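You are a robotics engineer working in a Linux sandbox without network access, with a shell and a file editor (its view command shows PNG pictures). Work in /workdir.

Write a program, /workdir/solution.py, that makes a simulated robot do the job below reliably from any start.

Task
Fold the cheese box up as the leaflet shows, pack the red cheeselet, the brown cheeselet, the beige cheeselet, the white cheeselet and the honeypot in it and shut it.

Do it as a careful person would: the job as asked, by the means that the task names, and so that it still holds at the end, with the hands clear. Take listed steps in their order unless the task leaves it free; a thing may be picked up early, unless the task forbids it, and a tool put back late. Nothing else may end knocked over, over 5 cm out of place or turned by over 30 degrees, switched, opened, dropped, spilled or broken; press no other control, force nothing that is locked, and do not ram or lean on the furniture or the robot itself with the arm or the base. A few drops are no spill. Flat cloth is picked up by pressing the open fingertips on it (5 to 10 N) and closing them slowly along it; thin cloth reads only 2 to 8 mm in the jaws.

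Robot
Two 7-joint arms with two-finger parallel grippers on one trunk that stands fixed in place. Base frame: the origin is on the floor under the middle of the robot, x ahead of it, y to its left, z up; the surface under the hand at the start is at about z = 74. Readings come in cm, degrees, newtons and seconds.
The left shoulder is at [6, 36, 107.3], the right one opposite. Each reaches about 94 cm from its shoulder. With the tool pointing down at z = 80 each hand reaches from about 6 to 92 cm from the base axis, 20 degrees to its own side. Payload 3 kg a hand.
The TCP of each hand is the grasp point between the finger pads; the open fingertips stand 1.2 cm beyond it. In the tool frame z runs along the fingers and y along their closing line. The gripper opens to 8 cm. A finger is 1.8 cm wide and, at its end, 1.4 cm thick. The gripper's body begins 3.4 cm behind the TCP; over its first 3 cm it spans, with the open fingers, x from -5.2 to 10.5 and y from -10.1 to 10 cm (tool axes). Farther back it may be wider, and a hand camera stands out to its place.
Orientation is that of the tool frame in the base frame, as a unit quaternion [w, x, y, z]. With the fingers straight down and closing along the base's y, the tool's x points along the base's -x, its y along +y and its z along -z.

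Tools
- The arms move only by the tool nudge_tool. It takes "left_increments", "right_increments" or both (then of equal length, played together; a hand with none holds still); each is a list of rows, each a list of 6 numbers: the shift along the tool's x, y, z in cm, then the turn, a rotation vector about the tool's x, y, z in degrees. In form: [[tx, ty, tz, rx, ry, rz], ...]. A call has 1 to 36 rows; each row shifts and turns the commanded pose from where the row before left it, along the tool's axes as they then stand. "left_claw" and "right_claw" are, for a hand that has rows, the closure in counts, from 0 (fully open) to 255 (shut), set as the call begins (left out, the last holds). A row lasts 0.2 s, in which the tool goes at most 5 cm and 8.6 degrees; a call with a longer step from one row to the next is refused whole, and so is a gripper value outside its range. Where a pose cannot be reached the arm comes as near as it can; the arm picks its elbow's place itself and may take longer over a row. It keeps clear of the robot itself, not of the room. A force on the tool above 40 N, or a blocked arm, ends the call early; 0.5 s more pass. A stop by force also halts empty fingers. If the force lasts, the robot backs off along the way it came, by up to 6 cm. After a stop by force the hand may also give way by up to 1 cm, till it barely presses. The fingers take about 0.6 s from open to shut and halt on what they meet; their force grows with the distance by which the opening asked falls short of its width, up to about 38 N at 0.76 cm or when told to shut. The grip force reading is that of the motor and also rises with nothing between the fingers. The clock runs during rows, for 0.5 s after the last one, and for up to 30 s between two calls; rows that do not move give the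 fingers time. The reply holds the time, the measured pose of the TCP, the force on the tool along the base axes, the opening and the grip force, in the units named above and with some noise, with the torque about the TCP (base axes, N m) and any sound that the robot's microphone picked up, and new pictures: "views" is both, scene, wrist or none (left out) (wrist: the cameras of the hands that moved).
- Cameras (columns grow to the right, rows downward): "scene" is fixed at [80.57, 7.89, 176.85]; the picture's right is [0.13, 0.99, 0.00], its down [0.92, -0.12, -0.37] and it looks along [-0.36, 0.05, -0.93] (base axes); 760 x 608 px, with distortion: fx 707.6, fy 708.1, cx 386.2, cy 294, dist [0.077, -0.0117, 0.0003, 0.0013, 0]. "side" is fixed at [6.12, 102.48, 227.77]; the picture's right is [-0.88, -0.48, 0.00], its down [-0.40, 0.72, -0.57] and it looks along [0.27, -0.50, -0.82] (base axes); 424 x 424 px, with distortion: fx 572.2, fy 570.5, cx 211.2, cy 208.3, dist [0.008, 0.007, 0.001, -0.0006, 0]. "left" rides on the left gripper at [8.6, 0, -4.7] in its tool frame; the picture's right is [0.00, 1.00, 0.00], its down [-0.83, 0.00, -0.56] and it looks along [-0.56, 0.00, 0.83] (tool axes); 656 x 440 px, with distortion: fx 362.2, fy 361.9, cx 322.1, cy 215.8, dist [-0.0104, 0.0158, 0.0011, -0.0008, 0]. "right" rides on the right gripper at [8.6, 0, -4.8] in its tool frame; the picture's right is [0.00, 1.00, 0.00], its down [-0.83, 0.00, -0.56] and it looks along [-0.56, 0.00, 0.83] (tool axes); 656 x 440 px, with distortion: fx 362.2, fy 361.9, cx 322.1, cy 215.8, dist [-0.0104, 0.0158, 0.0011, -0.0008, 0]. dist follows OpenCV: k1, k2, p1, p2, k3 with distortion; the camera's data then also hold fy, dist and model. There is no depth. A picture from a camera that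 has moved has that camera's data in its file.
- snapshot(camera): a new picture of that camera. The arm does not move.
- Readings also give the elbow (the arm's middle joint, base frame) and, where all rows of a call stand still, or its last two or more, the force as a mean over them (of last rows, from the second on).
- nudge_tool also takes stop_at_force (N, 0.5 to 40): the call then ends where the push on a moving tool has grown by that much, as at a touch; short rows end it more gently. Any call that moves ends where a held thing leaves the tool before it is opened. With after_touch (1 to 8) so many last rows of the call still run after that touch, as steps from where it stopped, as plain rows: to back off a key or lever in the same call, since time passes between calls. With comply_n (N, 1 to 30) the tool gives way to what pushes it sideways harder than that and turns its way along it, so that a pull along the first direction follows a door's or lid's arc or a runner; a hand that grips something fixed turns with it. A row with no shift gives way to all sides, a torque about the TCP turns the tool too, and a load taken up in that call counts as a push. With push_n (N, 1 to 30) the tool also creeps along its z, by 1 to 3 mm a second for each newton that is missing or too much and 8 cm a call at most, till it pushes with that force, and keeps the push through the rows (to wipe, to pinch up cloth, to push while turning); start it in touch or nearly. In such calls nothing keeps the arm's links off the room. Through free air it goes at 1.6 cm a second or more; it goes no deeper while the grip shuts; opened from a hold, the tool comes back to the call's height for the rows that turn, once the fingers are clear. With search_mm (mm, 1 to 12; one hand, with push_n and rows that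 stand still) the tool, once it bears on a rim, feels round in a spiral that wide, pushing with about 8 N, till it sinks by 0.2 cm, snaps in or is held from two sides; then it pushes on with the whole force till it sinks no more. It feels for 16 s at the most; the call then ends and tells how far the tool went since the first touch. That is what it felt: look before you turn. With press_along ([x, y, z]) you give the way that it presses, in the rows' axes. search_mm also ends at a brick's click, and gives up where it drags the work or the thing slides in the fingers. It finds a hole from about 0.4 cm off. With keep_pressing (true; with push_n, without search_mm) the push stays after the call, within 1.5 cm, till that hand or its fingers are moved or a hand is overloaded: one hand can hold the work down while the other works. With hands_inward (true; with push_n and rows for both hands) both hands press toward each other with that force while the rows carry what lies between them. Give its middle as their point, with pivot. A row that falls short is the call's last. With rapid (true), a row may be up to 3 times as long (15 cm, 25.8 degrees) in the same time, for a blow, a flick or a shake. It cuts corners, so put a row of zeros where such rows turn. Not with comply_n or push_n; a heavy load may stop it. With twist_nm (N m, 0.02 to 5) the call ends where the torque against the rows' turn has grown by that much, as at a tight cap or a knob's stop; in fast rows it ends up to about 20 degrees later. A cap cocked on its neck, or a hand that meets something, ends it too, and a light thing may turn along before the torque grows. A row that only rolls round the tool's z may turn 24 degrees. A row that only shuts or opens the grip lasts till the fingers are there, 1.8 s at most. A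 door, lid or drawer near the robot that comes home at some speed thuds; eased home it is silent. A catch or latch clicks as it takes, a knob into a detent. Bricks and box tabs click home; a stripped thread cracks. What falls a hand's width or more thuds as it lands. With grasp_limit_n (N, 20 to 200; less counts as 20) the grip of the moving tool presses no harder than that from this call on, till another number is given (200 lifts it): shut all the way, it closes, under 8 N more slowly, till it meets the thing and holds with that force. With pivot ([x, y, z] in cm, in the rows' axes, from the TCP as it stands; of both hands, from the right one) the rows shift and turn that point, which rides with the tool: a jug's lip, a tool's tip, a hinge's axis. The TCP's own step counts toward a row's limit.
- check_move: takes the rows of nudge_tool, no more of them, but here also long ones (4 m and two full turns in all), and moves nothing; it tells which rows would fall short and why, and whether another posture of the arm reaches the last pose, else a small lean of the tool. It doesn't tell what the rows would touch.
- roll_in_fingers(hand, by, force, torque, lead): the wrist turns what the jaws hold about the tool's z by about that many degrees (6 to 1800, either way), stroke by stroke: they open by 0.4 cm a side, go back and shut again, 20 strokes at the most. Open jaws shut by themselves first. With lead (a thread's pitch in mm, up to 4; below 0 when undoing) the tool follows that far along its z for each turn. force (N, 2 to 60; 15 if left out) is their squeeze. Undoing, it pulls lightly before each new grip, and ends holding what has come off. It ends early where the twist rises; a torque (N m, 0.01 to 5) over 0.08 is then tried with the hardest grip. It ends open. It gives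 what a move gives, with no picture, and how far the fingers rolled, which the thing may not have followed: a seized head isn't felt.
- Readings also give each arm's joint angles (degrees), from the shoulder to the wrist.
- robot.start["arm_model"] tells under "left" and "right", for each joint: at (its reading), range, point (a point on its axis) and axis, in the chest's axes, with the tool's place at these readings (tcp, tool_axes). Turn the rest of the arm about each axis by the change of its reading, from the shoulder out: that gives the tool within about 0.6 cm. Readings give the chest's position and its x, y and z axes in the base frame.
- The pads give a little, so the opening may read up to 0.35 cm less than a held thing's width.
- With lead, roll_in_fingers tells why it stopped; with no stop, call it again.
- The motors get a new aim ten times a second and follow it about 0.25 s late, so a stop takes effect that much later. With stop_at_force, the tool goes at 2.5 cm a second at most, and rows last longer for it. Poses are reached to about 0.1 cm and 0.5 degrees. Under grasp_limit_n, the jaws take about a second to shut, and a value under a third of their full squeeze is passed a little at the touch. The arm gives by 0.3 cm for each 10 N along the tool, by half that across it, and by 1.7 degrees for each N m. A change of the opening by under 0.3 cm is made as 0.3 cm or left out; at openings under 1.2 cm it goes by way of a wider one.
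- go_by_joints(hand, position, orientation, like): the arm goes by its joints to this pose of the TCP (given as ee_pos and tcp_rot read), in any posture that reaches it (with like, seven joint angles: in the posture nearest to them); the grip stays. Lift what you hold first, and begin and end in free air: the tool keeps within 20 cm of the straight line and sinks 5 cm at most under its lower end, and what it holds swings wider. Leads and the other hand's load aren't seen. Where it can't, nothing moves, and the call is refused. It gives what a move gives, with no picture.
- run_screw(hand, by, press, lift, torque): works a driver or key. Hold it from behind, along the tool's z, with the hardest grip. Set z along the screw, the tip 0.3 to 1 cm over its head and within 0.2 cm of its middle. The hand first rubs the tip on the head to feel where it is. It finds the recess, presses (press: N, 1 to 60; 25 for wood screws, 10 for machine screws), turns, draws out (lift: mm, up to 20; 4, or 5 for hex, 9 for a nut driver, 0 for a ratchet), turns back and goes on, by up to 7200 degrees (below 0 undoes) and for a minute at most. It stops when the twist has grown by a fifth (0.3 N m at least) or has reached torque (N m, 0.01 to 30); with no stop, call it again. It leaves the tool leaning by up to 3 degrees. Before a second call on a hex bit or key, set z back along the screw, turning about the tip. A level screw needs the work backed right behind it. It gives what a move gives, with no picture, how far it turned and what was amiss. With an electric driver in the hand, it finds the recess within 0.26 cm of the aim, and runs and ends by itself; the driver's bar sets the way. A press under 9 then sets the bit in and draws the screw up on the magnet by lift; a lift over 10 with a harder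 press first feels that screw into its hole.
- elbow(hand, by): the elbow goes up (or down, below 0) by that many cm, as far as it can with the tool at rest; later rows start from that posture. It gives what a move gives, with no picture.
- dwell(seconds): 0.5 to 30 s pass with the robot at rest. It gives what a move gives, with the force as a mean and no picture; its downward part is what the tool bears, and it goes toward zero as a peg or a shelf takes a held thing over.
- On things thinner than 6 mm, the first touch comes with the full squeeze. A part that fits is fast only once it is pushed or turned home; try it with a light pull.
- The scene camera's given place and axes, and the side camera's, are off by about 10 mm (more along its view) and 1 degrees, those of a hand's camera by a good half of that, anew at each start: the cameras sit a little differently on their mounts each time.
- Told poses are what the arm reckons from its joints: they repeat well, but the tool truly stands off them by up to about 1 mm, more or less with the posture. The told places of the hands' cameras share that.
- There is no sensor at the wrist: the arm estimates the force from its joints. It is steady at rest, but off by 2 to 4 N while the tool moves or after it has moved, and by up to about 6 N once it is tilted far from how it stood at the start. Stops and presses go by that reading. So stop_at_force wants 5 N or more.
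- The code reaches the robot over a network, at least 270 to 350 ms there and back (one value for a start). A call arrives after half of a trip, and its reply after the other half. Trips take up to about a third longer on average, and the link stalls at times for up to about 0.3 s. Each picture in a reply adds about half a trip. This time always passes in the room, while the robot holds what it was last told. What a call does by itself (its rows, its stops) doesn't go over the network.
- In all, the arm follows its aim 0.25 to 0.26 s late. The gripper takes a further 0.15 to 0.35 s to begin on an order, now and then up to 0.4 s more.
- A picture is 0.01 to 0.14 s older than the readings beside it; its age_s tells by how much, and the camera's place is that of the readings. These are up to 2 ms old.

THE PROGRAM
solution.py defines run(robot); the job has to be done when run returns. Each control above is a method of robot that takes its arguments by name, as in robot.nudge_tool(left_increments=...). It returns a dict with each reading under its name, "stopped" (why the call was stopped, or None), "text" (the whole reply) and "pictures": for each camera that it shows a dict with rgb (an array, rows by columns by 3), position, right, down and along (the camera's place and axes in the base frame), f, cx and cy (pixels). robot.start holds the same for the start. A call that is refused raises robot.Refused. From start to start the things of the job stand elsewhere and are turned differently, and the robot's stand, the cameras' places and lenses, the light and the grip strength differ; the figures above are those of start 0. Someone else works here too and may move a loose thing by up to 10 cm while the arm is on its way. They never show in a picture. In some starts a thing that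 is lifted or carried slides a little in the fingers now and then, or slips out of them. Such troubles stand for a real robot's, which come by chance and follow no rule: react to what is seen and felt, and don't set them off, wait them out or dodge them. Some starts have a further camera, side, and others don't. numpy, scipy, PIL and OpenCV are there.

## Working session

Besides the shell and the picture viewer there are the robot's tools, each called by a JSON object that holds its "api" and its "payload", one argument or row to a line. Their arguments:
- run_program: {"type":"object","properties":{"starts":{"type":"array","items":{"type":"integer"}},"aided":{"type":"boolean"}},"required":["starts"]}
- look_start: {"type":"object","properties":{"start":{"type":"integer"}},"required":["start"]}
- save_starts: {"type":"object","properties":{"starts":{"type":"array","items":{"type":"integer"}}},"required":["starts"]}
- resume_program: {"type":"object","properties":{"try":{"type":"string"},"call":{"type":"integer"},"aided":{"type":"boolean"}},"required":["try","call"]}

Start 0 reads:
time: 0.0
left_ee_pos: [53.49, 45.06, 98.09]
left_tcp_rot: [0.0, 0.001, 1.0, 0.0]
left_ft_force: [0.0, 0.0, 0.0]
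left_moment: [0.0, 0.0, 0.0]
left_finger_gap: 7.99
left_grasp_force: 0.1
left_joint angles: [-10.9, -3.9, 0.1, 137.7, 0.0, 46.3, -10.9]
left_elbow: [11.99, 37.1, 139.4]
right_ee_pos: [52.48, -8.75, 103.17]
right_tcp_rot: [0.0, 0.0, 1.0, 0.0]
right_ft_force: [0.0, 0.0, 0.0]
right_moment: [0.0, 0.0, 0.0]
right_finger_gap: 7.99
right_grasp_force: 0.1
right_joint angles: [26.3, 0.9, 4.1, 123.5, 0.0, 55.6, 30.4]
right_elbow: [13.61, -31.6, 138.79]
chest position: [0.01, -0.0, 107.29]
chest axes: [[1.0, -0.0002, 0.0], [0.0002, 1.0, 0.0], [0.0, 0.0, 1.0]]
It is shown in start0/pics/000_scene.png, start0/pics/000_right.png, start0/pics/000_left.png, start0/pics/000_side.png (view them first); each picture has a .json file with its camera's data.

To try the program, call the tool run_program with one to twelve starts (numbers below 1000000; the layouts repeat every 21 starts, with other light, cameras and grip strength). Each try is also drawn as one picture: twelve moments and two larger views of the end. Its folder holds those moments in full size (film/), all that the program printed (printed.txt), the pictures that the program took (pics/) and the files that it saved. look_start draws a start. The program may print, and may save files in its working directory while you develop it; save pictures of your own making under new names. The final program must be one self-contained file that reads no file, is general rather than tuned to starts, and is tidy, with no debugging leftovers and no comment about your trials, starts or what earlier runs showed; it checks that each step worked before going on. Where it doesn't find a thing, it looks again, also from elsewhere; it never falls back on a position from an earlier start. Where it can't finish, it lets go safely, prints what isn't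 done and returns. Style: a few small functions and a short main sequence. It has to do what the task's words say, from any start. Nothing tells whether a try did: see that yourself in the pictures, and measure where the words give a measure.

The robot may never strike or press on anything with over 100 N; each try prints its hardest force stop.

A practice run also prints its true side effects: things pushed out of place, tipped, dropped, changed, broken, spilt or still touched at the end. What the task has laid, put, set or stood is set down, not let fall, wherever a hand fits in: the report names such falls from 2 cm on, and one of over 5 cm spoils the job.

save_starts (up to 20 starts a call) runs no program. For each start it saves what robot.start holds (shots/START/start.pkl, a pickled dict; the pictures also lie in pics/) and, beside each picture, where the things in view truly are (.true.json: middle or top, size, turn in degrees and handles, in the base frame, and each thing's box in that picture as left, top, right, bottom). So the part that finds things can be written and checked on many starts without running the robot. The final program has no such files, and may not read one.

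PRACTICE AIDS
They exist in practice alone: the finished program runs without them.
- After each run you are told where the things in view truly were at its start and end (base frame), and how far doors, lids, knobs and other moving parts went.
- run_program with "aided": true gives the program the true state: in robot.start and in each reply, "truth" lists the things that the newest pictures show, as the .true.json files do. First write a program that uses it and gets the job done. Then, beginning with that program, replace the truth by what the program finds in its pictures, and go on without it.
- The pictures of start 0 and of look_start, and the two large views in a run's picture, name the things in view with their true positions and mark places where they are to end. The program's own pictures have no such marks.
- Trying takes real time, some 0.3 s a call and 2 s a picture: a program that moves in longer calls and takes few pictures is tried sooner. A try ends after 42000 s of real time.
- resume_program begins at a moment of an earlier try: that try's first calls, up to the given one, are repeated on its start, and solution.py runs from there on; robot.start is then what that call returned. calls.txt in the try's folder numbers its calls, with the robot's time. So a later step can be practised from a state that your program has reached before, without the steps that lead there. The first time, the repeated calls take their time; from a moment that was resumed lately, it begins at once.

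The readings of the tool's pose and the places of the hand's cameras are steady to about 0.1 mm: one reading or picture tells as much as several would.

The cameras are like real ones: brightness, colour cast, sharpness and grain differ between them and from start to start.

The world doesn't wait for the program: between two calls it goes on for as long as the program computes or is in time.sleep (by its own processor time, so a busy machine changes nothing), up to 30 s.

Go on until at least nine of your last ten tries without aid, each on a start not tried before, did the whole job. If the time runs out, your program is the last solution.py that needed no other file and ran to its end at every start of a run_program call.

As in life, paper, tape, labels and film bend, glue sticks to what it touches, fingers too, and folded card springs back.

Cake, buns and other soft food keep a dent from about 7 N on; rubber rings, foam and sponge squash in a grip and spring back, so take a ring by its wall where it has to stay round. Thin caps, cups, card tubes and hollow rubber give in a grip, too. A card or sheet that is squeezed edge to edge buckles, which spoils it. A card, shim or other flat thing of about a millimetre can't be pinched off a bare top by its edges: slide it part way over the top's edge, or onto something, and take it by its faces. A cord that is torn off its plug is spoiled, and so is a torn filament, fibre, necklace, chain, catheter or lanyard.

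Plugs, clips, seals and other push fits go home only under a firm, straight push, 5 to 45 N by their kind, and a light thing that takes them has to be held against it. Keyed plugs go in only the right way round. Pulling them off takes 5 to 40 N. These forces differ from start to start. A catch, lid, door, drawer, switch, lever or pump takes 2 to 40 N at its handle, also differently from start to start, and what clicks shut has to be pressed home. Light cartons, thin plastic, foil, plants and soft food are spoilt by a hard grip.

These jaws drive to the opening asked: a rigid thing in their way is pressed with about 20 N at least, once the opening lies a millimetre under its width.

```bash
cd /workdir; ls -laR . | head -50; for f in start0/pics/*.json; do echo $f; cat $f; echo; done; nproc; free -g; python3 -V; pip list 2>/dev/null
```

```text
.:
total 16
drwxr-xr-x  4 agent agent 4096 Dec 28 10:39 .
drwxr-xr-x 22 root  root  4096 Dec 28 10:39 ..
drwxr-xr-x  2 agent agent 4096 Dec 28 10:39 pics
drwxr-xr-x  3 agent agent 4096 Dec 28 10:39 start0

./pics:
total 8
drwxr-xr-x 2 agent agent 4096 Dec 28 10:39 .
drwxr-xr-x 4 agent agent 4096 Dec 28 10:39 ..

./start0:
total 12
drwxr-xr-x 3 agent agent 4096 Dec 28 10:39 .
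drwxr-xr-x 4 agent agent 4096 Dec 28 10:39 ..
drwxr-xr-x 2 agent agent 4096 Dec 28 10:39 pics

./start0/pics:
total 1656
drwxr-xr-x 2 agent agent   4096 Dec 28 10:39 .
drwxr-xr-x 3 agent agent   4096 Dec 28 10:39 ..
-rw-r--r-- 1 agent agent    273 Jan  1  1970 000_left.json
-rw-r--r-- 1 agent agent 314666 Jan  1  1970 000_left.png
-rw-r--r-- 1 agent agent    272 Jan  1  1970 000_right.json
-rw-r--r-- 1 agent agent 402646 Jan  1  1970 000_right.png
-rw-r--r-- 1 agent agent    271 Jan  1  1970 000_scene.json
-rw-r--r-- 1 agent agent 664690 Jan  1  1970 000_scene.png
-rw-r--r-- 1 agent agent    272 Jan  1  1970 000_side.json
-rw-r--r-- 1 agent agent 278826 Jan  1  1970 000_side.png
start0/pics/000_left.json
{"position": [44.82, 45.14, 102.93], "right": [0.0015, 1.0, -0.001], "down": [0.8265, -0.0007, 0.5629], "along": [0.5629, -0.0017, -0.8265], "f": 362.2, "cx": 322.1, "cy": 215.8, "fy": 361.9, "dist": [-0.0104, 0.0158, 0.0011, -0.0008, 0], "model": "radial", "age_s": 0.056}
start0/pics/000_right.json
{"position": [43.83, -8.78, 107.88], "right": [-0.0002, 1.0, -0.0014], "down": [0.827, 0.0009, 0.5622], "along": [0.5622, -0.001, -0.8271], "f": 362.2, "cx": 322.1, "cy": 215.8, "fy": 361.9, "dist": [-0.0104, 0.0158, 0.0011, -0.0008, 0], "model": "radial", "age_s": 0.026}
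start0/pics/000_scene.json
{"position": [80.57, 7.89, 176.85], "right": [0.1303, 0.9915, 0.0], "down": [0.9228, -0.1213, -0.3657], "along": [-0.3626, 0.0477, -0.9307], "f": 707.6, "cx": 386.2, "cy": 294.0, "fy": 708.1, "dist": [0.077, -0.0117, 0.0003, 0.0013, 0], "model": "radial", "age_s": 0.035}
start0/pics/000_side.json
{"position": [6.12, 102.48, 227.77], "right": [-0.8754, -0.4834, 0.0], "down": [-0.3987, 0.7219, -0.5656], "along": [0.2734, -0.4951, -0.8247], "f": 572.2, "cx": 211.2, "cy": 208.3, "fy": 570.5, "dist": [0.008, 0.007, 0.001, -0.0006, 0], "model": "radial", "age_s": 0.033}
2
               total        used        free      shared  buff/cache   available
Mem:               3           0           3           0           0           3
Swap:              0           0           0
Python 3.13.15
```

View /workdir/start0/pics/000_scene.png

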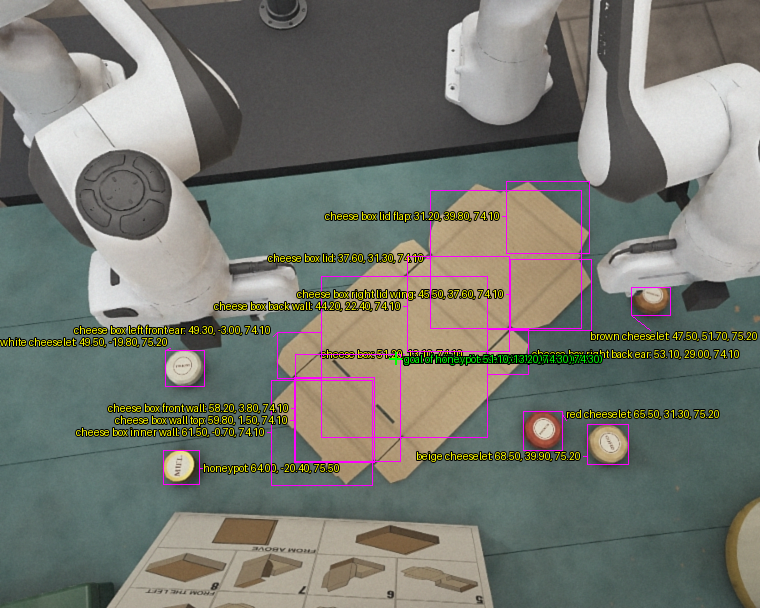

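View /workdir/start0/pics/000_right.png

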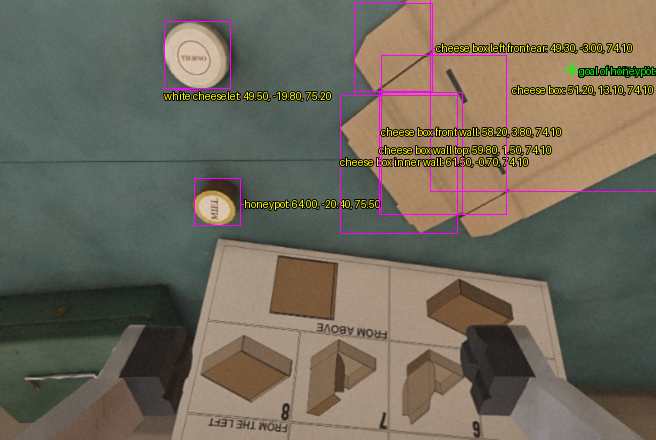

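View /workdir/start0/pics/000_left.png

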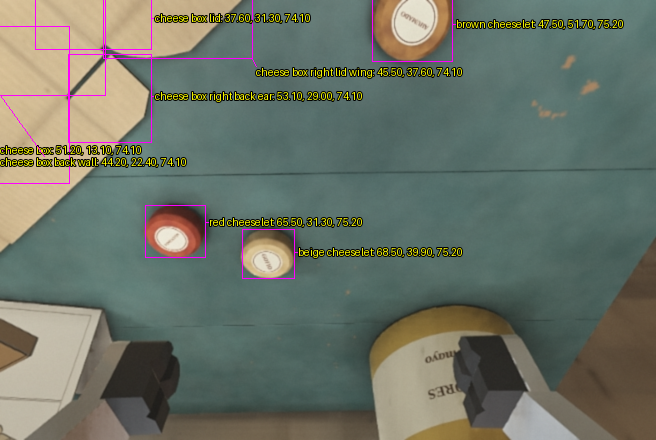

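View /workdir/start0/pics/000_side.png

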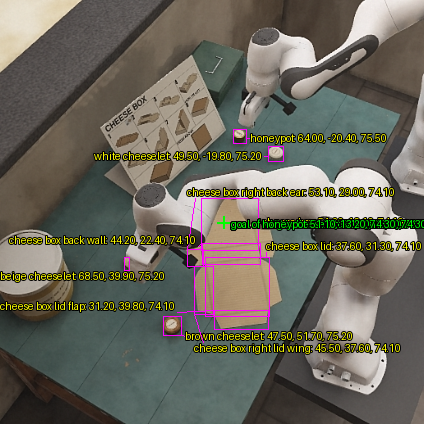

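{"api": "save_starts", "payload": {
  "starts": [0,1,2,3,4,5,6,7,8,9,10,11,12,13,14,15,16,17,18,19]
}}

```text
shots/0: start.pkl, pics/000_scene.true.json, pics/000_right.true.json, pics/000_left.true.json, pics/000_side.true.json
shots/1: start.pkl, pics/000_scene.true.json, pics/000_right.true.json, pics/000_left.true.json, pics/000_side.true.json
shots/2: start.pkl, pics/000_scene.true.json, pics/000_right.true.json, pics/000_left.true.json, pics/000_side.true.json
shots/3: start.pkl, pics/000_scene.true.json, pics/000_right.true.json, pics/000_left.true.json, pics/000_side.true.json
shots/4: start.pkl, pics/000_scene.true.json, pics/000_right.true.json, pics/000_left.true.json, pics/000_side.true.json
shots/5: start.pkl, pics/000_scene.true.json, pics/000_right.true.json, pics/000_left.true.json, pics/000_side.true.json
shots/6: start.pkl, pics/000_scene.true.json, pics/000_right.true.json, pics/000_left.true.json, pics/000_side.true.json
shots/7: start.pkl, pics/000_scene.true.json, pics/000_right.true.json, pics/000_left.true.json, pics/000_side.true.json
shots/8: start.pkl, pics/000_scene.true.json, pics/000_right.true.json, pics/000_left.true.json, pics/000_side.true.json
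shots/9: start.pkl, pics/000_scene.true.json, pics/000_right.true.json, pics/000_left.true.json, pics/000_side.true.json
shots/10: start.pkl, pics/000_scene.true.json, pics/000_right.true.json, pics/000_left.true.json, pics/000_side.true.json
shots/11: start.pkl, pics/000_scene.true.json, pics/000_right.true.json, pics/000_left.true.json, pics/000_side.true.json
shots/12: start.pkl, pics/000_scene.true.json, pics/000_right.true.json, pics/000_left.true.json, pics/000_side.true.json
shots/13: start.pkl, pics/000_scene.true.json, pics/000_right.true.json, pics/000_left.true.json, pics/000_side.true.json
shots/14: start.pkl, pics/000_scene.true.json, pics/000_right.true.json, pics/000_left.true.json, pics/000_side.true.json
shots/15: start.pkl, pics/000_scene.true.json, pics/000_right.true.json, pics/000_left.true.json, pics/000_side.true.json
shots/16: start.pkl, pics/000_scene.true.json, pics/000_right.true.json, pics/000_left.true.json, pics/000_side.true.json
shots/17: start.pkl, pics/000_scene.true.json, pics/000_right.true.json, pics/000_left.true.json, pics/000_side.true.json
shots/18: start.pkl, pics/000_scene.true.json, pics/000_right.true.json, pics/000_left.true.json, pics/000_side.true.json
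shots/19: start.pkl, pics/000_scene.true.json, pics/000_right.true.json, pics/000_left.true.json, pics/000_side.true.json
```

```bash
cd /workdir; ls -R shots | head -40; cat shots/0/pics/*scene*.true.json; python3 -c "
import pickle
d=pickle.load(open('shots/0/start.pkl','rb'))
for k,v in d.items():
    if k!='pictures': print(k,v)
print({k:list(v) for k,v in d['pictures'].items()})
"; python3 -c "import cv2,scipy,numpy;print(cv2.__version__,scipy.__version__,numpy.__version__)"; python3 -c "import matplotlib"; python3 -c "import mujoco"
```

```text
shots:
0
1
10
11
12
13
14
15
16
17
18
19
2
3
4
5
6
7
8
9

shots/0:
pics
start.pkl

shots/0/pics:
000_left.json
000_left.png
000_left.true.json
000_right.json
000_right.png
000_right.true.json
000_scene.json
000_scene.png
000_scene.true.json
000_side.json
000_side.png
000_side.true.json

{"time_s": 0.0, "things": [{"name": "cheese box", "centre": [51.2, 13.1, 74.1], "size": [17.3, 18.3, 0.3], "yaw": 37.0, "tilt": 0, "foot_top_z": [74.0, 74.3], "box": [321, 276, 487, 437]}, {"name": "red cheeselet", "centre": [65.5, 31.3, 75.2], "size": [5.2, 5.2, 2.3], "yaw": 130.0, "tilt": 0, "foot_top_z": [74.0, 76.3], "box": [523, 411, 562, 450]}, {"name": "cheese box inside", "top": [51.1, 13.2, 74.3], "size": [14.6, 14.6], "yaw": 37.0}, {"name": "brown cheeselet", "centre": [47.5, 51.7, 75.2], "size": [5.2, 5.2, 2.3], "yaw": -116.0, "tilt": 0, "foot_top_z": [74.0, 76.3], "box": [631, 287, 670, 315]}, {"name": "beige cheeselet", "centre": [68.5, 39.9, 75.2], "size": [5.2, 5.2, 2.3], "yaw": 14.0, "tilt": 0, "foot_top_z": [74.0, 76.3], "box": [587, 424, 628, 464]}, {"name": "white cheeselet", "centre": [49.5, -19.8, 75.2], "size": [5.2, 5.2, 2.3], "yaw": 89.0, "tilt": 0, "foot_top_z": [74.0, 76.3], "box": [165, 350, 204, 386]}, {"name": "honeypot",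 "centre": [64.0, -20.4, 75.5], "size": [4.3, 4.3, 3.0], "yaw": 170.0, "tilt": 0, "foot_top_z": [74.0, 77.0], "box": [163, 450, 199, 484]}, {"name": "cheese box right lid wing", "centre": [45.5, 37.6, 74.1], "handles": [[45.9, 39.3, 74.1]], "moves": "turns", "axis": [0.6, -0.8, 0.0], "pivot": [44.1, 36.2, 74.1], "now": 0.0, "shut_open": [90.0, 0.0], "box": [510, 259, 591, 330]}, {"name": "cheese box right back ear", "centre": [53.1, 29.0, 74.1], "handles": [[51.5, 30.4, 74.1]], "moves": "turns", "axis": [0.8, 0.6, 0.0], "pivot": [54.9, 26.8, 74.1], "now": 0.0, "shut_open": [90.0, 0.0], "box": [487, 329, 528, 374]}, {"name": "cheese box left front ear", "centre": [49.3, -3.0, 74.1], "handles": [[51.5, -4.2, 74.1]], "moves": "turns", "axis": [-0.8, -0.6, 0.0], "pivot": [47.5, -0.7, 74.1], "now": -0.0, "shut_open": [90.0, 0.0], "box": [277, 332, 321, 378]}, {"name": "cheese box inner wall", "centre": [61.5, -0.7, 74.1], "handles": [[62.4, -2.0, 74.1]], "moves": "turns", "axis": [-0.8, -0.6, 0.0], "pivot": [60.0, 1.3, 74.1], "now": 0.0, "shut_open": [90.0, 0.0], "box": [271, 380, 372, 485]}, {"name": "cheese box wall top", "centre": [59.8, 1.5, 74.1], "moves": "turns", "axis": [-0.8, -0.6, 0.0], "pivot": [59.6, 1.8, 74.1], "now": -0.0, "shut_open": [90.0, 0.0], "box": [294, 377, 374, 462]}, {"name": "cheese box lid", "centre": [37.6, 31.3, 74.1], "moves": "turns", "axis": [0.8, 0.6, 0.0], "pivot": [42.8, 24.3, 74.1], "now": 0.0, "shut_open": [90.0, 0.0], "box": [430, 190, 581, 328]}, {"name": "cheese box front wall", "centre": [58.2, 3.8, 74.1], "moves": "turns", "axis": [-0.8, -0.6, 0.0], "pivot": [56.7, 5.7, 74.1], "now": -0.0, "shut_open": [90.0, 0.0], "box": [295, 354, 400, 461]}, {"name": "cheese box lid flap", "centre": [31.2, 39.8, 74.1], "handles": [[30.4, 40.8, 74.1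]], "moves": "turns", "axis": [0.8, 0.6, 0.0], "pivot": [32.4, 38.2, 74.1], "now": 0.0, "shut_open": [90.0, 0.0], "box": [506, 181, 589, 253]}, {"name": "cheese box back wall", "centre": [44.2, 22.4, 74.1], "moves": "turns", "axis": [0.8, 0.6, 0.0], "pivot": [45.7, 20.4, 74.1], "now": -0.0, "shut_open": [90.0, 0.0], "box": [407, 256, 509, 351]}]}stopped None
text time: 0.0
left_ee_pos: [53.49, 45.06, 98.09]
left_tcp_rot: [0.0, 0.001, 1.0, 0.0]
left_ft_force: [0.0, 0.0, 0.0]
left_moment: [0.0, 0.0, 0.0]
left_finger_gap: 7.99
left_grasp_force: 0.1
left_joint angles: [-10.9, -3.9, 0.1, 137.7, 0.0, 46.3, -10.9]
left_elbow: [11.99, 37.1, 139.4]
right_ee_pos: [52.48, -8.75, 103.17]
right_tcp_rot: [0.0, 0.0, 1.0, 0.0]
right_ft_force: [0.0, 0.0, 0.0]
right_moment: [0.0, 0.0, 0.0]
right_finger_gap: 7.99
right_grasp_force: 0.1
right_joint angles: [26.3, 0.9, 4.1, 123.5, 0.0, 55.6, 30.4]
right_elbow: [13.61, -31.6, 138.79]
chest position: [0.01, -0.0, 107.29]
chest axes: [[1.0, -0.0002, 0.0], [0.0002, 1.0, 0.0], [0.0, 0.0, 1.0]]
time 0.0
left_ee_pos [53.49, 45.06, 98.09]
left_tcp_rot [0.0, 0.001, 1.0, 0.0]
left_ft_force [0.0, 0.0, 0.0]
left_moment [0.0, 0.0, 0.0]
left_finger_gap 7.99
left_grasp_force 0.1
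left_joint angles [-10.9, -3.9, 0.1, 137.7, 0.0, 46.3, -10.9]
left_elbow [11.99, 37.1, 139.4]
right_ee_pos [52.48, -8.75, 103.17]
right_tcp_rot [0.0, 0.0, 1.0, 0.0]
right_ft_force [0.0, 0.0, 0.0]
right_moment [0.0, 0.0, 0.0]
right_finger_gap 7.99
right_grasp_force 0.1
right_joint angles [26.3, 0.9, 4.1, 123.5, 0.0, 55.6, 30.4]
right_elbow [13.61, -31.6, 138.79]
chest position [0.01, -0.0, 107.29]
chest axes [[1.0, -0.0002, 0.0], [0.0002, 1.0, 0.0], [0.0, 0.0, 1.0]]
arm_model {'left': {'at': [-10.9, -3.9, 0.08, 137.66, -0.03, 46.25, -10.91], 'range': [[-164.0, 164.0], [-99.0, 99.0], [-164.0, 164.0], [6.0, 174.0], [-164.0, 164.0], [-33.0, 179.0], [-209.0, 119.0]], 'point': [[6.0, 36.0, 0.0], [6.0, 36.0, 0.0], [3.89, 35.59, 31.53], [11.97, 37.14, 32.09], [44.82, 43.42, 11.49], [44.82, 43.42, 11.49], [53.46, 45.07, 0.79]], 'axis': [[0.0, 0.0, -1.0], [-0.1891, 0.982, 0.0], [0.0668, 0.0129, -0.9977], [-0.1877, 0.9822, 0.0001], [-0.7094, -0.1356, 0.6916], [-0.1873, 0.9823, 0.0005], [0.0003, -0.0005, 1.0]], 'slides': [False, False, False, False, False, False, False], 'tcp': [53.46, 45.07, -9.21], 'tool_axes': [[-1.0, 0.0019, 0.0003], [0.0019, 1.0, 0.0005], [-0.0003, 0.0005, -1.0]]}, 'right': {'at': [26.26, 0.91, 4.13, 123.51, -0.04, 55.62, 30.4], 'range': [[-164.0, 164.0], [-99.0, 99.0], [-164.0, 164.0], [6.0, 174.0], [-164.0, 164.0], [-33.0, 179.0], [-209.0, 119.0]], 'point': [[6.0, -36.0, 0.0], [6.0, -36.0, 0.0], [6.45, -35.78, 31.6], [13.56, -31.61, 31.47], [44.9, -13.21, 16.57], [44.9, -13.21, 16.57], [52.48, -8.75, 5.86]], 'axis': [[0.0, 0.0, 1.0], [-0.4425, 0.8968, 0.0], [0.0142, 0.007, 0.9999], [-0.5059, 0.8626, 0.0011], [0.7113, 0.4179, -0.5652], [-0.5063, 0.8624, 0.0005], [-0.0008, 0.0001, -1.0]], 'slides': [False, False, False, False, False, False, False], 'tcp': [52.48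, -8.75, -4.14], 'tool_axes': [[-1.0, -0.0002, 0.0008], [-0.0002, 1.0, 0.0001], [-0.0008, 0.0001, -1.0]]}}
{'scene': ['position', 'right', 'down', 'along', 'f', 'cx', 'cy', 'fy', 'dist', 'model', 'age_s', 'rgb'], 'right': ['position', 'right', 'down', 'along', 'f', 'cx', 'cy', 'fy', 'dist', 'model', 'age_s', 'rgb'], 'left': ['position', 'right', 'down', 'along', 'f', 'cx', 'cy', 'fy', 'dist', 'model', 'age_s', 'rgb'], 'side': ['position', 'right', 'down', 'along', 'f', 'cx', 'cy', 'fy', 'dist', 'model', 'age_s', 'rgb']}
4.12.0 1.16.1 2.3.5Traceback (most recent call last):
  File "<string>", line 1, in <module>
    import matplotlib
ModuleNotFoundError: No module named 'matplotlib'
```

```bash
cd /workdir; mkdir -p dev; python3 -c "import mujoco; print(mujoco.__version__)"; cat > dev/mont.py <<'E'
import cv2,numpy as np,sys,pickle
def mont(ims,cols,scale=1.0):
    h=max(i.shape[0] for i in ims); w=max(i.shape[1] for i in ims)
    rows=(len(ims)+cols-1)//cols
    o=np.zeros((rows*h,cols*w,3),np.uint8)
    for k,i in enumerate(ims):
        o[(k//cols)*h:(k//cols)*h+i.shape[0],(k%cols)*w:(k%cols)*w+i.shape[1]]=i
    return cv2.resize(o,None,fx=scale,fy=scale,interpolation=cv2.INTER_AREA)
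if __name__=='__main__':
    for a in range(0,20,6):
        ims=[]
        for s in range(a,min(a+6,20)):
            d=pickle.load(open(f'shots/{s}/start.pkl','rb'))
            im=d['pictures']['scene']['rgb'][:,:,::-1].copy()
            cv2.putText(im,str(s),(10,30),0,1,(0,255,255),2)
            ims.append(im)
        cv2.imwrite(f'dev/m{a}.png',mont(ims,3,0.85))
E
python3 dev/mont.py; python3 - <<'E'
import json,pickle,glob
for s in range(20):
    d=pickle.load(open(f'/workdir/shots/{s}/start.pkl','rb'))
    T={}
    for f in glob.glob(f'/workdir/shots/{s}/pics/*.true.json'):
        for t in json.load(open(f))['things']: T[t['name']]=t
    print(s,d['left_ee_pos'],d['right_ee_pos'],d['chest position'],list(d['pictures']), d['pictures']['scene']['position'])
    for n,t in T.items():
        if 'size' in t and 'inside' not in n: print('    ',n,t.get('centre'),t['size'],t['yaw'])
E
```

```text
3.10.0
0 [53.49, 45.06, 98.09] [52.48, -8.75, 103.17] [0.01, -0.0, 107.29] ['scene', 'right', 'left', 'side'] [ 80.57   7.89 176.85]
     cheese box [51.2, 13.1, 74.1] [17.3, 18.3, 0.3] 37.0
     red cheeselet [65.5, 31.3, 75.2] [5.2, 5.2, 2.3] 130.0
     brown cheeselet [47.5, 51.7, 75.2] [5.2, 5.2, 2.3] -116.0
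     beige cheeselet [68.5, 39.9, 75.2] [5.2, 5.2, 2.3] 14.0
     white cheeselet [49.5, -19.8, 75.2] [5.2, 5.2, 2.3] 89.0
     honeypot [64.0, -20.4, 75.5] [4.3, 4.3, 3.0] 170.0
1 [34.77, 66.6, 98.9] [60.19, -25.62, 108.0] [-0.0, -0.0, 107.29] ['scene', 'right', 'left', 'side'] [ 30.1   24.72 192.93]
     cheese box [73.4, 0.7, 74.1] [17.3, 18.3, 0.3] 169.0
     red cheeselet [57.3, 19.3, 75.2] [5.2, 5.2, 2.3] -98.0
     brown cheeselet [94.0, 27.3, 75.2] [5.2, 5.2, 2.3] 25.0
     beige cheeselet [68.1, 36.6, 75.2] [5.2, 5.2, 2.3] -119.0
     white cheeselet [47.9, -11.2, 75.2] [5.2, 5.2, 2.3] -56.0
     honeypot [49.9, -37.5, 75.5] [4.3, 4.3, 3.0] 26.0
2 [49.95, 28.27, 106.48] [53.24, -25.09, 98.48] [0.03, -0.0, 107.31] ['scene', 'right', 'left', 'side'] [ 46.85  19.28 183.68]
     cheese box [61.6, -8.0, 74.1] [17.3, 18.3, 0.3] 98.0
     red cheeselet [62.2, 25.7, 75.2] [5.2, 5.2, 2.3] 13.0
     brown cheeselet [73.4, 35.8, 75.2] [5.2, 5.2, 2.3] 173.0
     beige cheeselet [64.0, 42.8, 75.2] [5.2, 5.2, 2.3] 20.0
     white cheeselet [62.5, -36.9, 75.2] [5.2, 5.2, 2.3] 119.0
     honeypot [80.7, -35.4, 75.5] [4.3, 4.3, 3.0] 146.0
3 [47.45, 37.9, 105.51] [68.12, -2.89, 98.9] [-0.01, -0.01, 107.29] ['scene', 'right', 'left', 'side'] [ 36.21  25.15 183.92]
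     cheese box [58.7, 12.5, 74.1] [17.3, 18.3, 0.3] 175.0
     red cheeselet [39.2, 18.2, 75.2] [5.2, 5.2, 2.3] -5.0
     brown cheeselet [65.8, 58.7, 75.2] [5.2, 5.2, 2.3] 49.0
     beige cheeselet [58.4, 37.9, 75.2] [5.2, 5.2, 2.3] 162.0
     white cheeselet [39.2, -28.0, 75.2] [5.2, 5.2, 2.3] 84.0
     honeypot [41.9, 2.6, 75.5] [4.3, 4.3, 3.0] -119.0
     box leaflet [91.8, 4.4, 87.3] [42.0, 19.3, 26.5] -100.0
4 [48.66, 37.36, 102.22] [47.92, -7.62, 105.87] [0.01, 0.01, 107.29] ['scene', 'right', 'left', 'side'] [ 41.23  -3.5  184.06]
     cheese box [63.4, 10.8, 74.1] [17.3, 18.3, 0.3] 178.0
     red cheeselet [76.7, 33.4, 75.2] [5.2, 5.2, 2.3] -162.0
     brown cheeselet [72.7, 46.8, 75.2] [5.2, 5.2, 2.3] -75.0
     beige cheeselet [50.8, 33.3, 75.2] [5.2, 5.2, 2.3] 78.0
     white cheeselet [77.0, -29.4, 75.2] [5.2, 5.2, 2.3] -63.0
     honeypot [55.3, -26.4, 75.5] [4.3, 4.3, 3.0] -21.0
5 [53.77, 23.35, 98.87] [48.0, -23.74, 101.38] [-0.01, 0.01, 107.29] ['scene', 'right', 'left', 'side'] [ 30.22 -25.07 185.48]
     cheese box [63.0, -3.7, 74.1] [17.3, 18.3, 0.3] -179.0
     red cheeselet [56.8, 29.2, 75.2] [5.2, 5.2, 2.3] -138.0
     brown cheeselet [33.9, 11.8, 75.2] [5.2, 5.2, 2.3] 2.0
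     beige cheeselet [65.9, 27.2, 75.2] [5.2, 5.2, 2.3] -57.0
     white cheeselet [49.4, -39.4, 75.2] [5.2, 5.2, 2.3] -7.0
     honeypot [36.3, -44.1, 75.5] [4.3, 4.3, 3.0] 122.0
6 [51.36, 44.84, 98.09] [65.75, -15.84, 101.22] [0.0, 0.01, 107.32] ['scene', 'right', 'left', 'side'] [ 61.43  13.31 183.78]
     cheese box [56.6, 7.7, 74.1] [17.3, 18.3, 0.3] 117.0
     red cheeselet [56.6, 54.3, 75.2] [5.2, 5.2, 2.3] 50.0
     brown cheeselet [40.6, 32.1, 75.2] [5.2, 5.2, 2.3] 7.0
     beige cheeselet [69.7, 47.7, 75.2] [5.2, 5.2, 2.3] 87.0
     white cheeselet [47.8, -32.2, 75.2] [5.2, 5.2, 2.3] -98.0
     honeypot [60.6, -25.5, 75.5] [4.3, 4.3, 3.0] -79.0
     green cash chest [92.0, -36.0, 78.3] [24.2, 17.2, 8.6] -85.0
7 [50.55, 24.04, 100.07] [63.03, -22.1, 102.72] [-0.0, -0.01, 107.31] ['scene', 'right', 'left', 'side'] [8.1610e+01 1.0000e-02 1.7888e+02]
     cheese box [61.2, 8.2, 74.1] [17.3, 18.3, 0.3] -165.0
     red cheeselet [42.5, -0.3, 75.2] [5.2, 5.2, 2.3] -17.0
     brown cheeselet [90.2, 23.4, 75.2] [5.2, 5.2, 2.3] -26.0
     beige cheeselet [51.7, 33.3, 75.2] [5.2, 5.2, 2.3] -36.0
     white cheeselet [70.3, -33.7, 75.2] [5.2, 5.2, 2.3] 69.0
     honeypot [60.3, -35.2, 75.5] [4.3, 4.3, 3.0] -33.0
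8 [58.17, 34.48, 97.53] [50.16, -17.36, 106.5] [-0.01, 0.01, 107.29] ['scene', 'right', 'left', 'side'] [ 86.56   7.88 182.25]
     cheese box [65.2, 14.3, 74.1] [17.3, 18.3, 0.3] -174.0
     red cheeselet [85.6, 23.3, 75.2] [5.2, 5.2, 2.3] 20.0
     brown cheeselet [72.4, 46.2, 75.2] [5.2, 5.2, 2.3] 88.0
     beige cheeselet [89.1, 32.8, 75.2] [5.2, 5.2, 2.3] 125.0
     white cheeselet [48.6, -15.6, 75.2] [5.2, 5.2, 2.3] -147.0
     honeypot [71.1, -33.7, 75.5] [4.3, 4.3, 3.0] 9.0
9 [50.04, 30.84, 100.19] [61.81, -19.68, 104.53] [0.01, -0.02, 107.31] ['scene', 'right', 'left', 'side'] [ 29.88  22.07 179.2 ]
     cheese box [69.8, 7.5, 74.1] [17.3, 18.3, 0.3] 177.0
     red cheeselet [64.4, 46.1, 75.2] [5.2, 5.2, 2.3] 86.0
     brown cheeselet [42.3, 34.5, 75.2] [5.2, 5.2, 2.3] 144.0
     beige cheeselet [39.8, 22.3, 75.2] [5.2, 5.2, 2.3] 50.0
     white cheeselet [43.8, -35.2, 75.2] [5.2, 5.2, 2.3] -174.0
     honeypot [59.9, -29.4, 75.5] [4.3, 4.3, 3.0] 56.0
10 [48.86, 36.51, 97.31] [40.48, -6.73, 108.21] [-0.01, -0.02, 107.3] ['scene', 'right', 'left', 'side'] [ 34.66  20.68 183.35]
     cheese box [57.8, 5.3, 74.1] [17.3, 18.3, 0.3] 133.0
     red cheeselet [69.1, 46.4, 75.2] [5.2, 5.2, 2.3] 49.0
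     brown cheeselet [56.3, 41.8, 75.2] [5.2, 5.2, 2.3] -52.0
     beige cheeselet [70.2, 31.1, 75.2] [5.2, 5.2, 2.3] -110.0
     white cheeselet [69.7, -37.6, 75.2] [5.2, 5.2, 2.3] -136.0
     honeypot [62.2, -24.9, 75.5] [4.3, 4.3, 3.0] -13.0
11 [56.9, 22.38, 98.72] [51.52, -23.3, 99.92] [0.01, 0.01, 107.3] ['scene', 'right', 'left', 'side'] [ 84.39   4.02 180.2 ]
     cheese box [63.8, 6.3, 74.1] [17.3, 18.3, 0.3] -172.0
     red cheeselet [61.2, 37.7, 75.2] [5.2, 5.2, 2.3] 165.0
     brown cheeselet [69.5, 32.7, 75.2] [5.2, 5.2, 2.3] -142.0
     beige cheeselet [89.1, 20.6, 75.2] [5.2, 5.2, 2.3] -157.0
     white cheeselet [51.5, -30.6, 75.2] [5.2, 5.2, 2.3] 169.0
     honeypot [70.0, -44.5, 75.5] [4.3, 4.3, 3.0] 172.0
12 [43.93, 52.33, 99.37] [62.41, 4.79, 105.49] [0.0, -0.01, 107.3] ['scene', 'right', 'left', 'side'] [ 32.98  43.14 184.62]
     cheese box [64.5, 24.9, 74.1] [17.3, 18.3, 0.3] 96.0
     red cheeselet [52.5, 48.1, 75.2] [5.2, 5.2, 2.3] -140.0
     brown cheeselet [68.9, 60.3, 75.2] [5.2, 5.2, 2.3] 61.0
     beige cheeselet [68.2, 46.1, 75.2] [5.2, 5.2, 2.3] 70.0
     white cheeselet [75.3, -17.7, 75.2] [5.2, 5.2, 2.3] 48.0
     honeypot [37.3, -9.9, 75.5] [4.3, 4.3, 3.0] 127.0
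13 [48.09, 27.75, 102.79] [50.35, -20.5, 98.98] [-0.02, 0.01, 107.3] ['scene', 'right', 'left', 'side'] [ 24.41  -6.23 181.08]
     cheese box [48.6, -4.4, 74.1] [17.3, 18.3, 0.3] -64.0
     red cheeselet [69.5, 42.9, 75.2] [5.2, 5.2, 2.3] 68.0
     brown cheeselet [46.4, 24.9, 75.2] [5.2, 5.2, 2.3] -76.0
     beige cheeselet [70.0, 27.8, 75.2] [5.2, 5.2, 2.3] 50.0
     white cheeselet [69.4, -42.9, 75.2] [5.2, 5.2, 2.3] 75.0
     honeypot [54.0, -28.6, 75.5] [4.3, 4.3, 3.0] -167.0
14 [52.26, 43.6, 97.74] [51.78, -9.02, 100.11] [0.0, -0.0, 107.3] ['scene', 'right', 'left', 'side'] [ 34.5   42.2  188.29]
     cheese box [63.0, 19.9, 74.1] [17.3, 18.3, 0.3] 120.0
     red cheeselet [56.0, 40.1, 75.2] [5.2, 5.2, 2.3] -174.0
     brown cheeselet [82.0, 38.2, 75.2] [5.2, 5.2, 2.3] -120.0
     beige cheeselet [47.7, 52.5, 75.2] [5.2, 5.2, 2.3] 36.0
     white cheeselet [83.4, -38.0, 75.2] [5.2, 5.2, 2.3] 75.0
     honeypot [67.5, -23.1, 75.5] [4.3, 4.3, 3.0] 81.0
15 [42.49, 32.52, 104.24] [47.89, -7.95, 101.31] [0.02, -0.01, 107.28] ['scene', 'right', 'left', 'side'] [ 43.91  12.11 180.93]
     cheese box [51.5, 5.8, 74.1] [17.3, 18.3, 0.3] 3.0
     red cheeselet [44.6, 47.6, 75.2] [5.2, 5.2, 2.3] 106.0
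     brown cheeselet [63.6, 48.2, 75.2] [5.2, 5.2, 2.3] 24.0
     beige cheeselet [75.3, 31.6, 75.2] [5.2, 5.2, 2.3] 150.0
     white cheeselet [60.9, -23.9, 75.2] [5.2, 5.2, 2.3] -144.0
     honeypot [79.2, -22.6, 75.5] [4.3, 4.3, 3.0] 165.0
16 [65.32, 17.13, 107.65] [45.97, -29.67, 103.07] [-0.01, 0.01, 107.29] ['scene', 'right', 'left', 'side'] [ 33.26  -8.18 177.56]
     cheese box [57.7, -15.8, 74.1] [17.3, 18.3, 0.3] -34.0
     red cheeselet [54.2, 25.7, 75.2] [5.2, 5.2, 2.3] 112.0
     brown cheeselet [66.4, 24.5, 75.2] [5.2, 5.2, 2.3] 130.0
     beige cheeselet [93.8, 25.4, 75.2] [5.2, 5.2, 2.3] -10.0
     white cheeselet [76.9, -35.9, 75.2] [5.2, 5.2, 2.3] 149.0
     honeypot [70.9, -47.1, 75.5] [4.3, 4.3, 3.0] 106.0
17 [55.43, 25.78, 103.08] [63.42, -21.46, 103.51] [-0.01, -0.01, 107.29] ['scene', 'right', 'left', 'side'] [ 26.76  15.27 189.24]
     cheese box [66.1, 8.7, 74.1] [17.3, 18.3, 0.3] 164.0
     red cheeselet [69.1, 39.4, 75.2] [5.2, 5.2, 2.3] 130.0
     brown cheeselet [39.3, 17.0, 75.2] [5.2, 5.2, 2.3] 43.0
     beige cheeselet [52.5, 44.9, 75.2] [5.2, 5.2, 2.3] 40.0
     white cheeselet [55.8, -32.1, 75.2] [5.2, 5.2, 2.3] -60.0
     honeypot [89.9, -31.0, 75.5] [4.3, 4.3, 3.0] 77.0
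18 [56.87, 35.91, 101.07] [60.47, -22.17, 98.27] [0.01, -0.02, 107.3] ['scene', 'right', 'left', 'side'] [ 16.3    4.87 171.21]
     cheese box [50.7, 10.7, 74.1] [17.3, 18.3, 0.3] 126.0
     red cheeselet [82.5, 25.5, 75.2] [5.2, 5.2, 2.3] 151.0
     brown cheeselet [62.9, 37.0, 75.2] [5.2, 5.2, 2.3] 38.0
     beige cheeselet [71.3, 28.0, 75.2] [5.2, 5.2, 2.3] 90.0
     white cheeselet [58.2, -26.5, 75.2] [5.2, 5.2, 2.3] 92.0
     honeypot [69.4, -23.4, 75.5] [4.3, 4.3, 3.0] -74.0
     box leaflet [91.4, -8.1, 87.3] [42.0, 19.3, 26.5] -90.0
19 [47.9, 36.73, 103.52] [48.33, -4.2, 100.99] [0.01, 0.02, 107.28] ['scene', 'right', 'left', 'side'] [ 52.86  -7.35 184.38]
     cheese box [63.4, 24.0, 74.1] [17.3, 18.3, 0.3] 53.0
     red cheeselet [92.7, 29.7, 75.2] [5.2, 5.2, 2.3] -45.0
     brown cheeselet [89.3, 48.8, 75.2] [5.2, 5.2, 2.3] -175.0
     beige cheeselet [76.5, 51.3, 75.2] [5.2, 5.2, 2.3] 170.0
     white cheeselet [81.8, -19.7, 75.2] [5.2, 5.2, 2.3] -153.0
     honeypot [55.3, -3.1, 75.5] [4.3, 4.3, 3.0] -61.0
```

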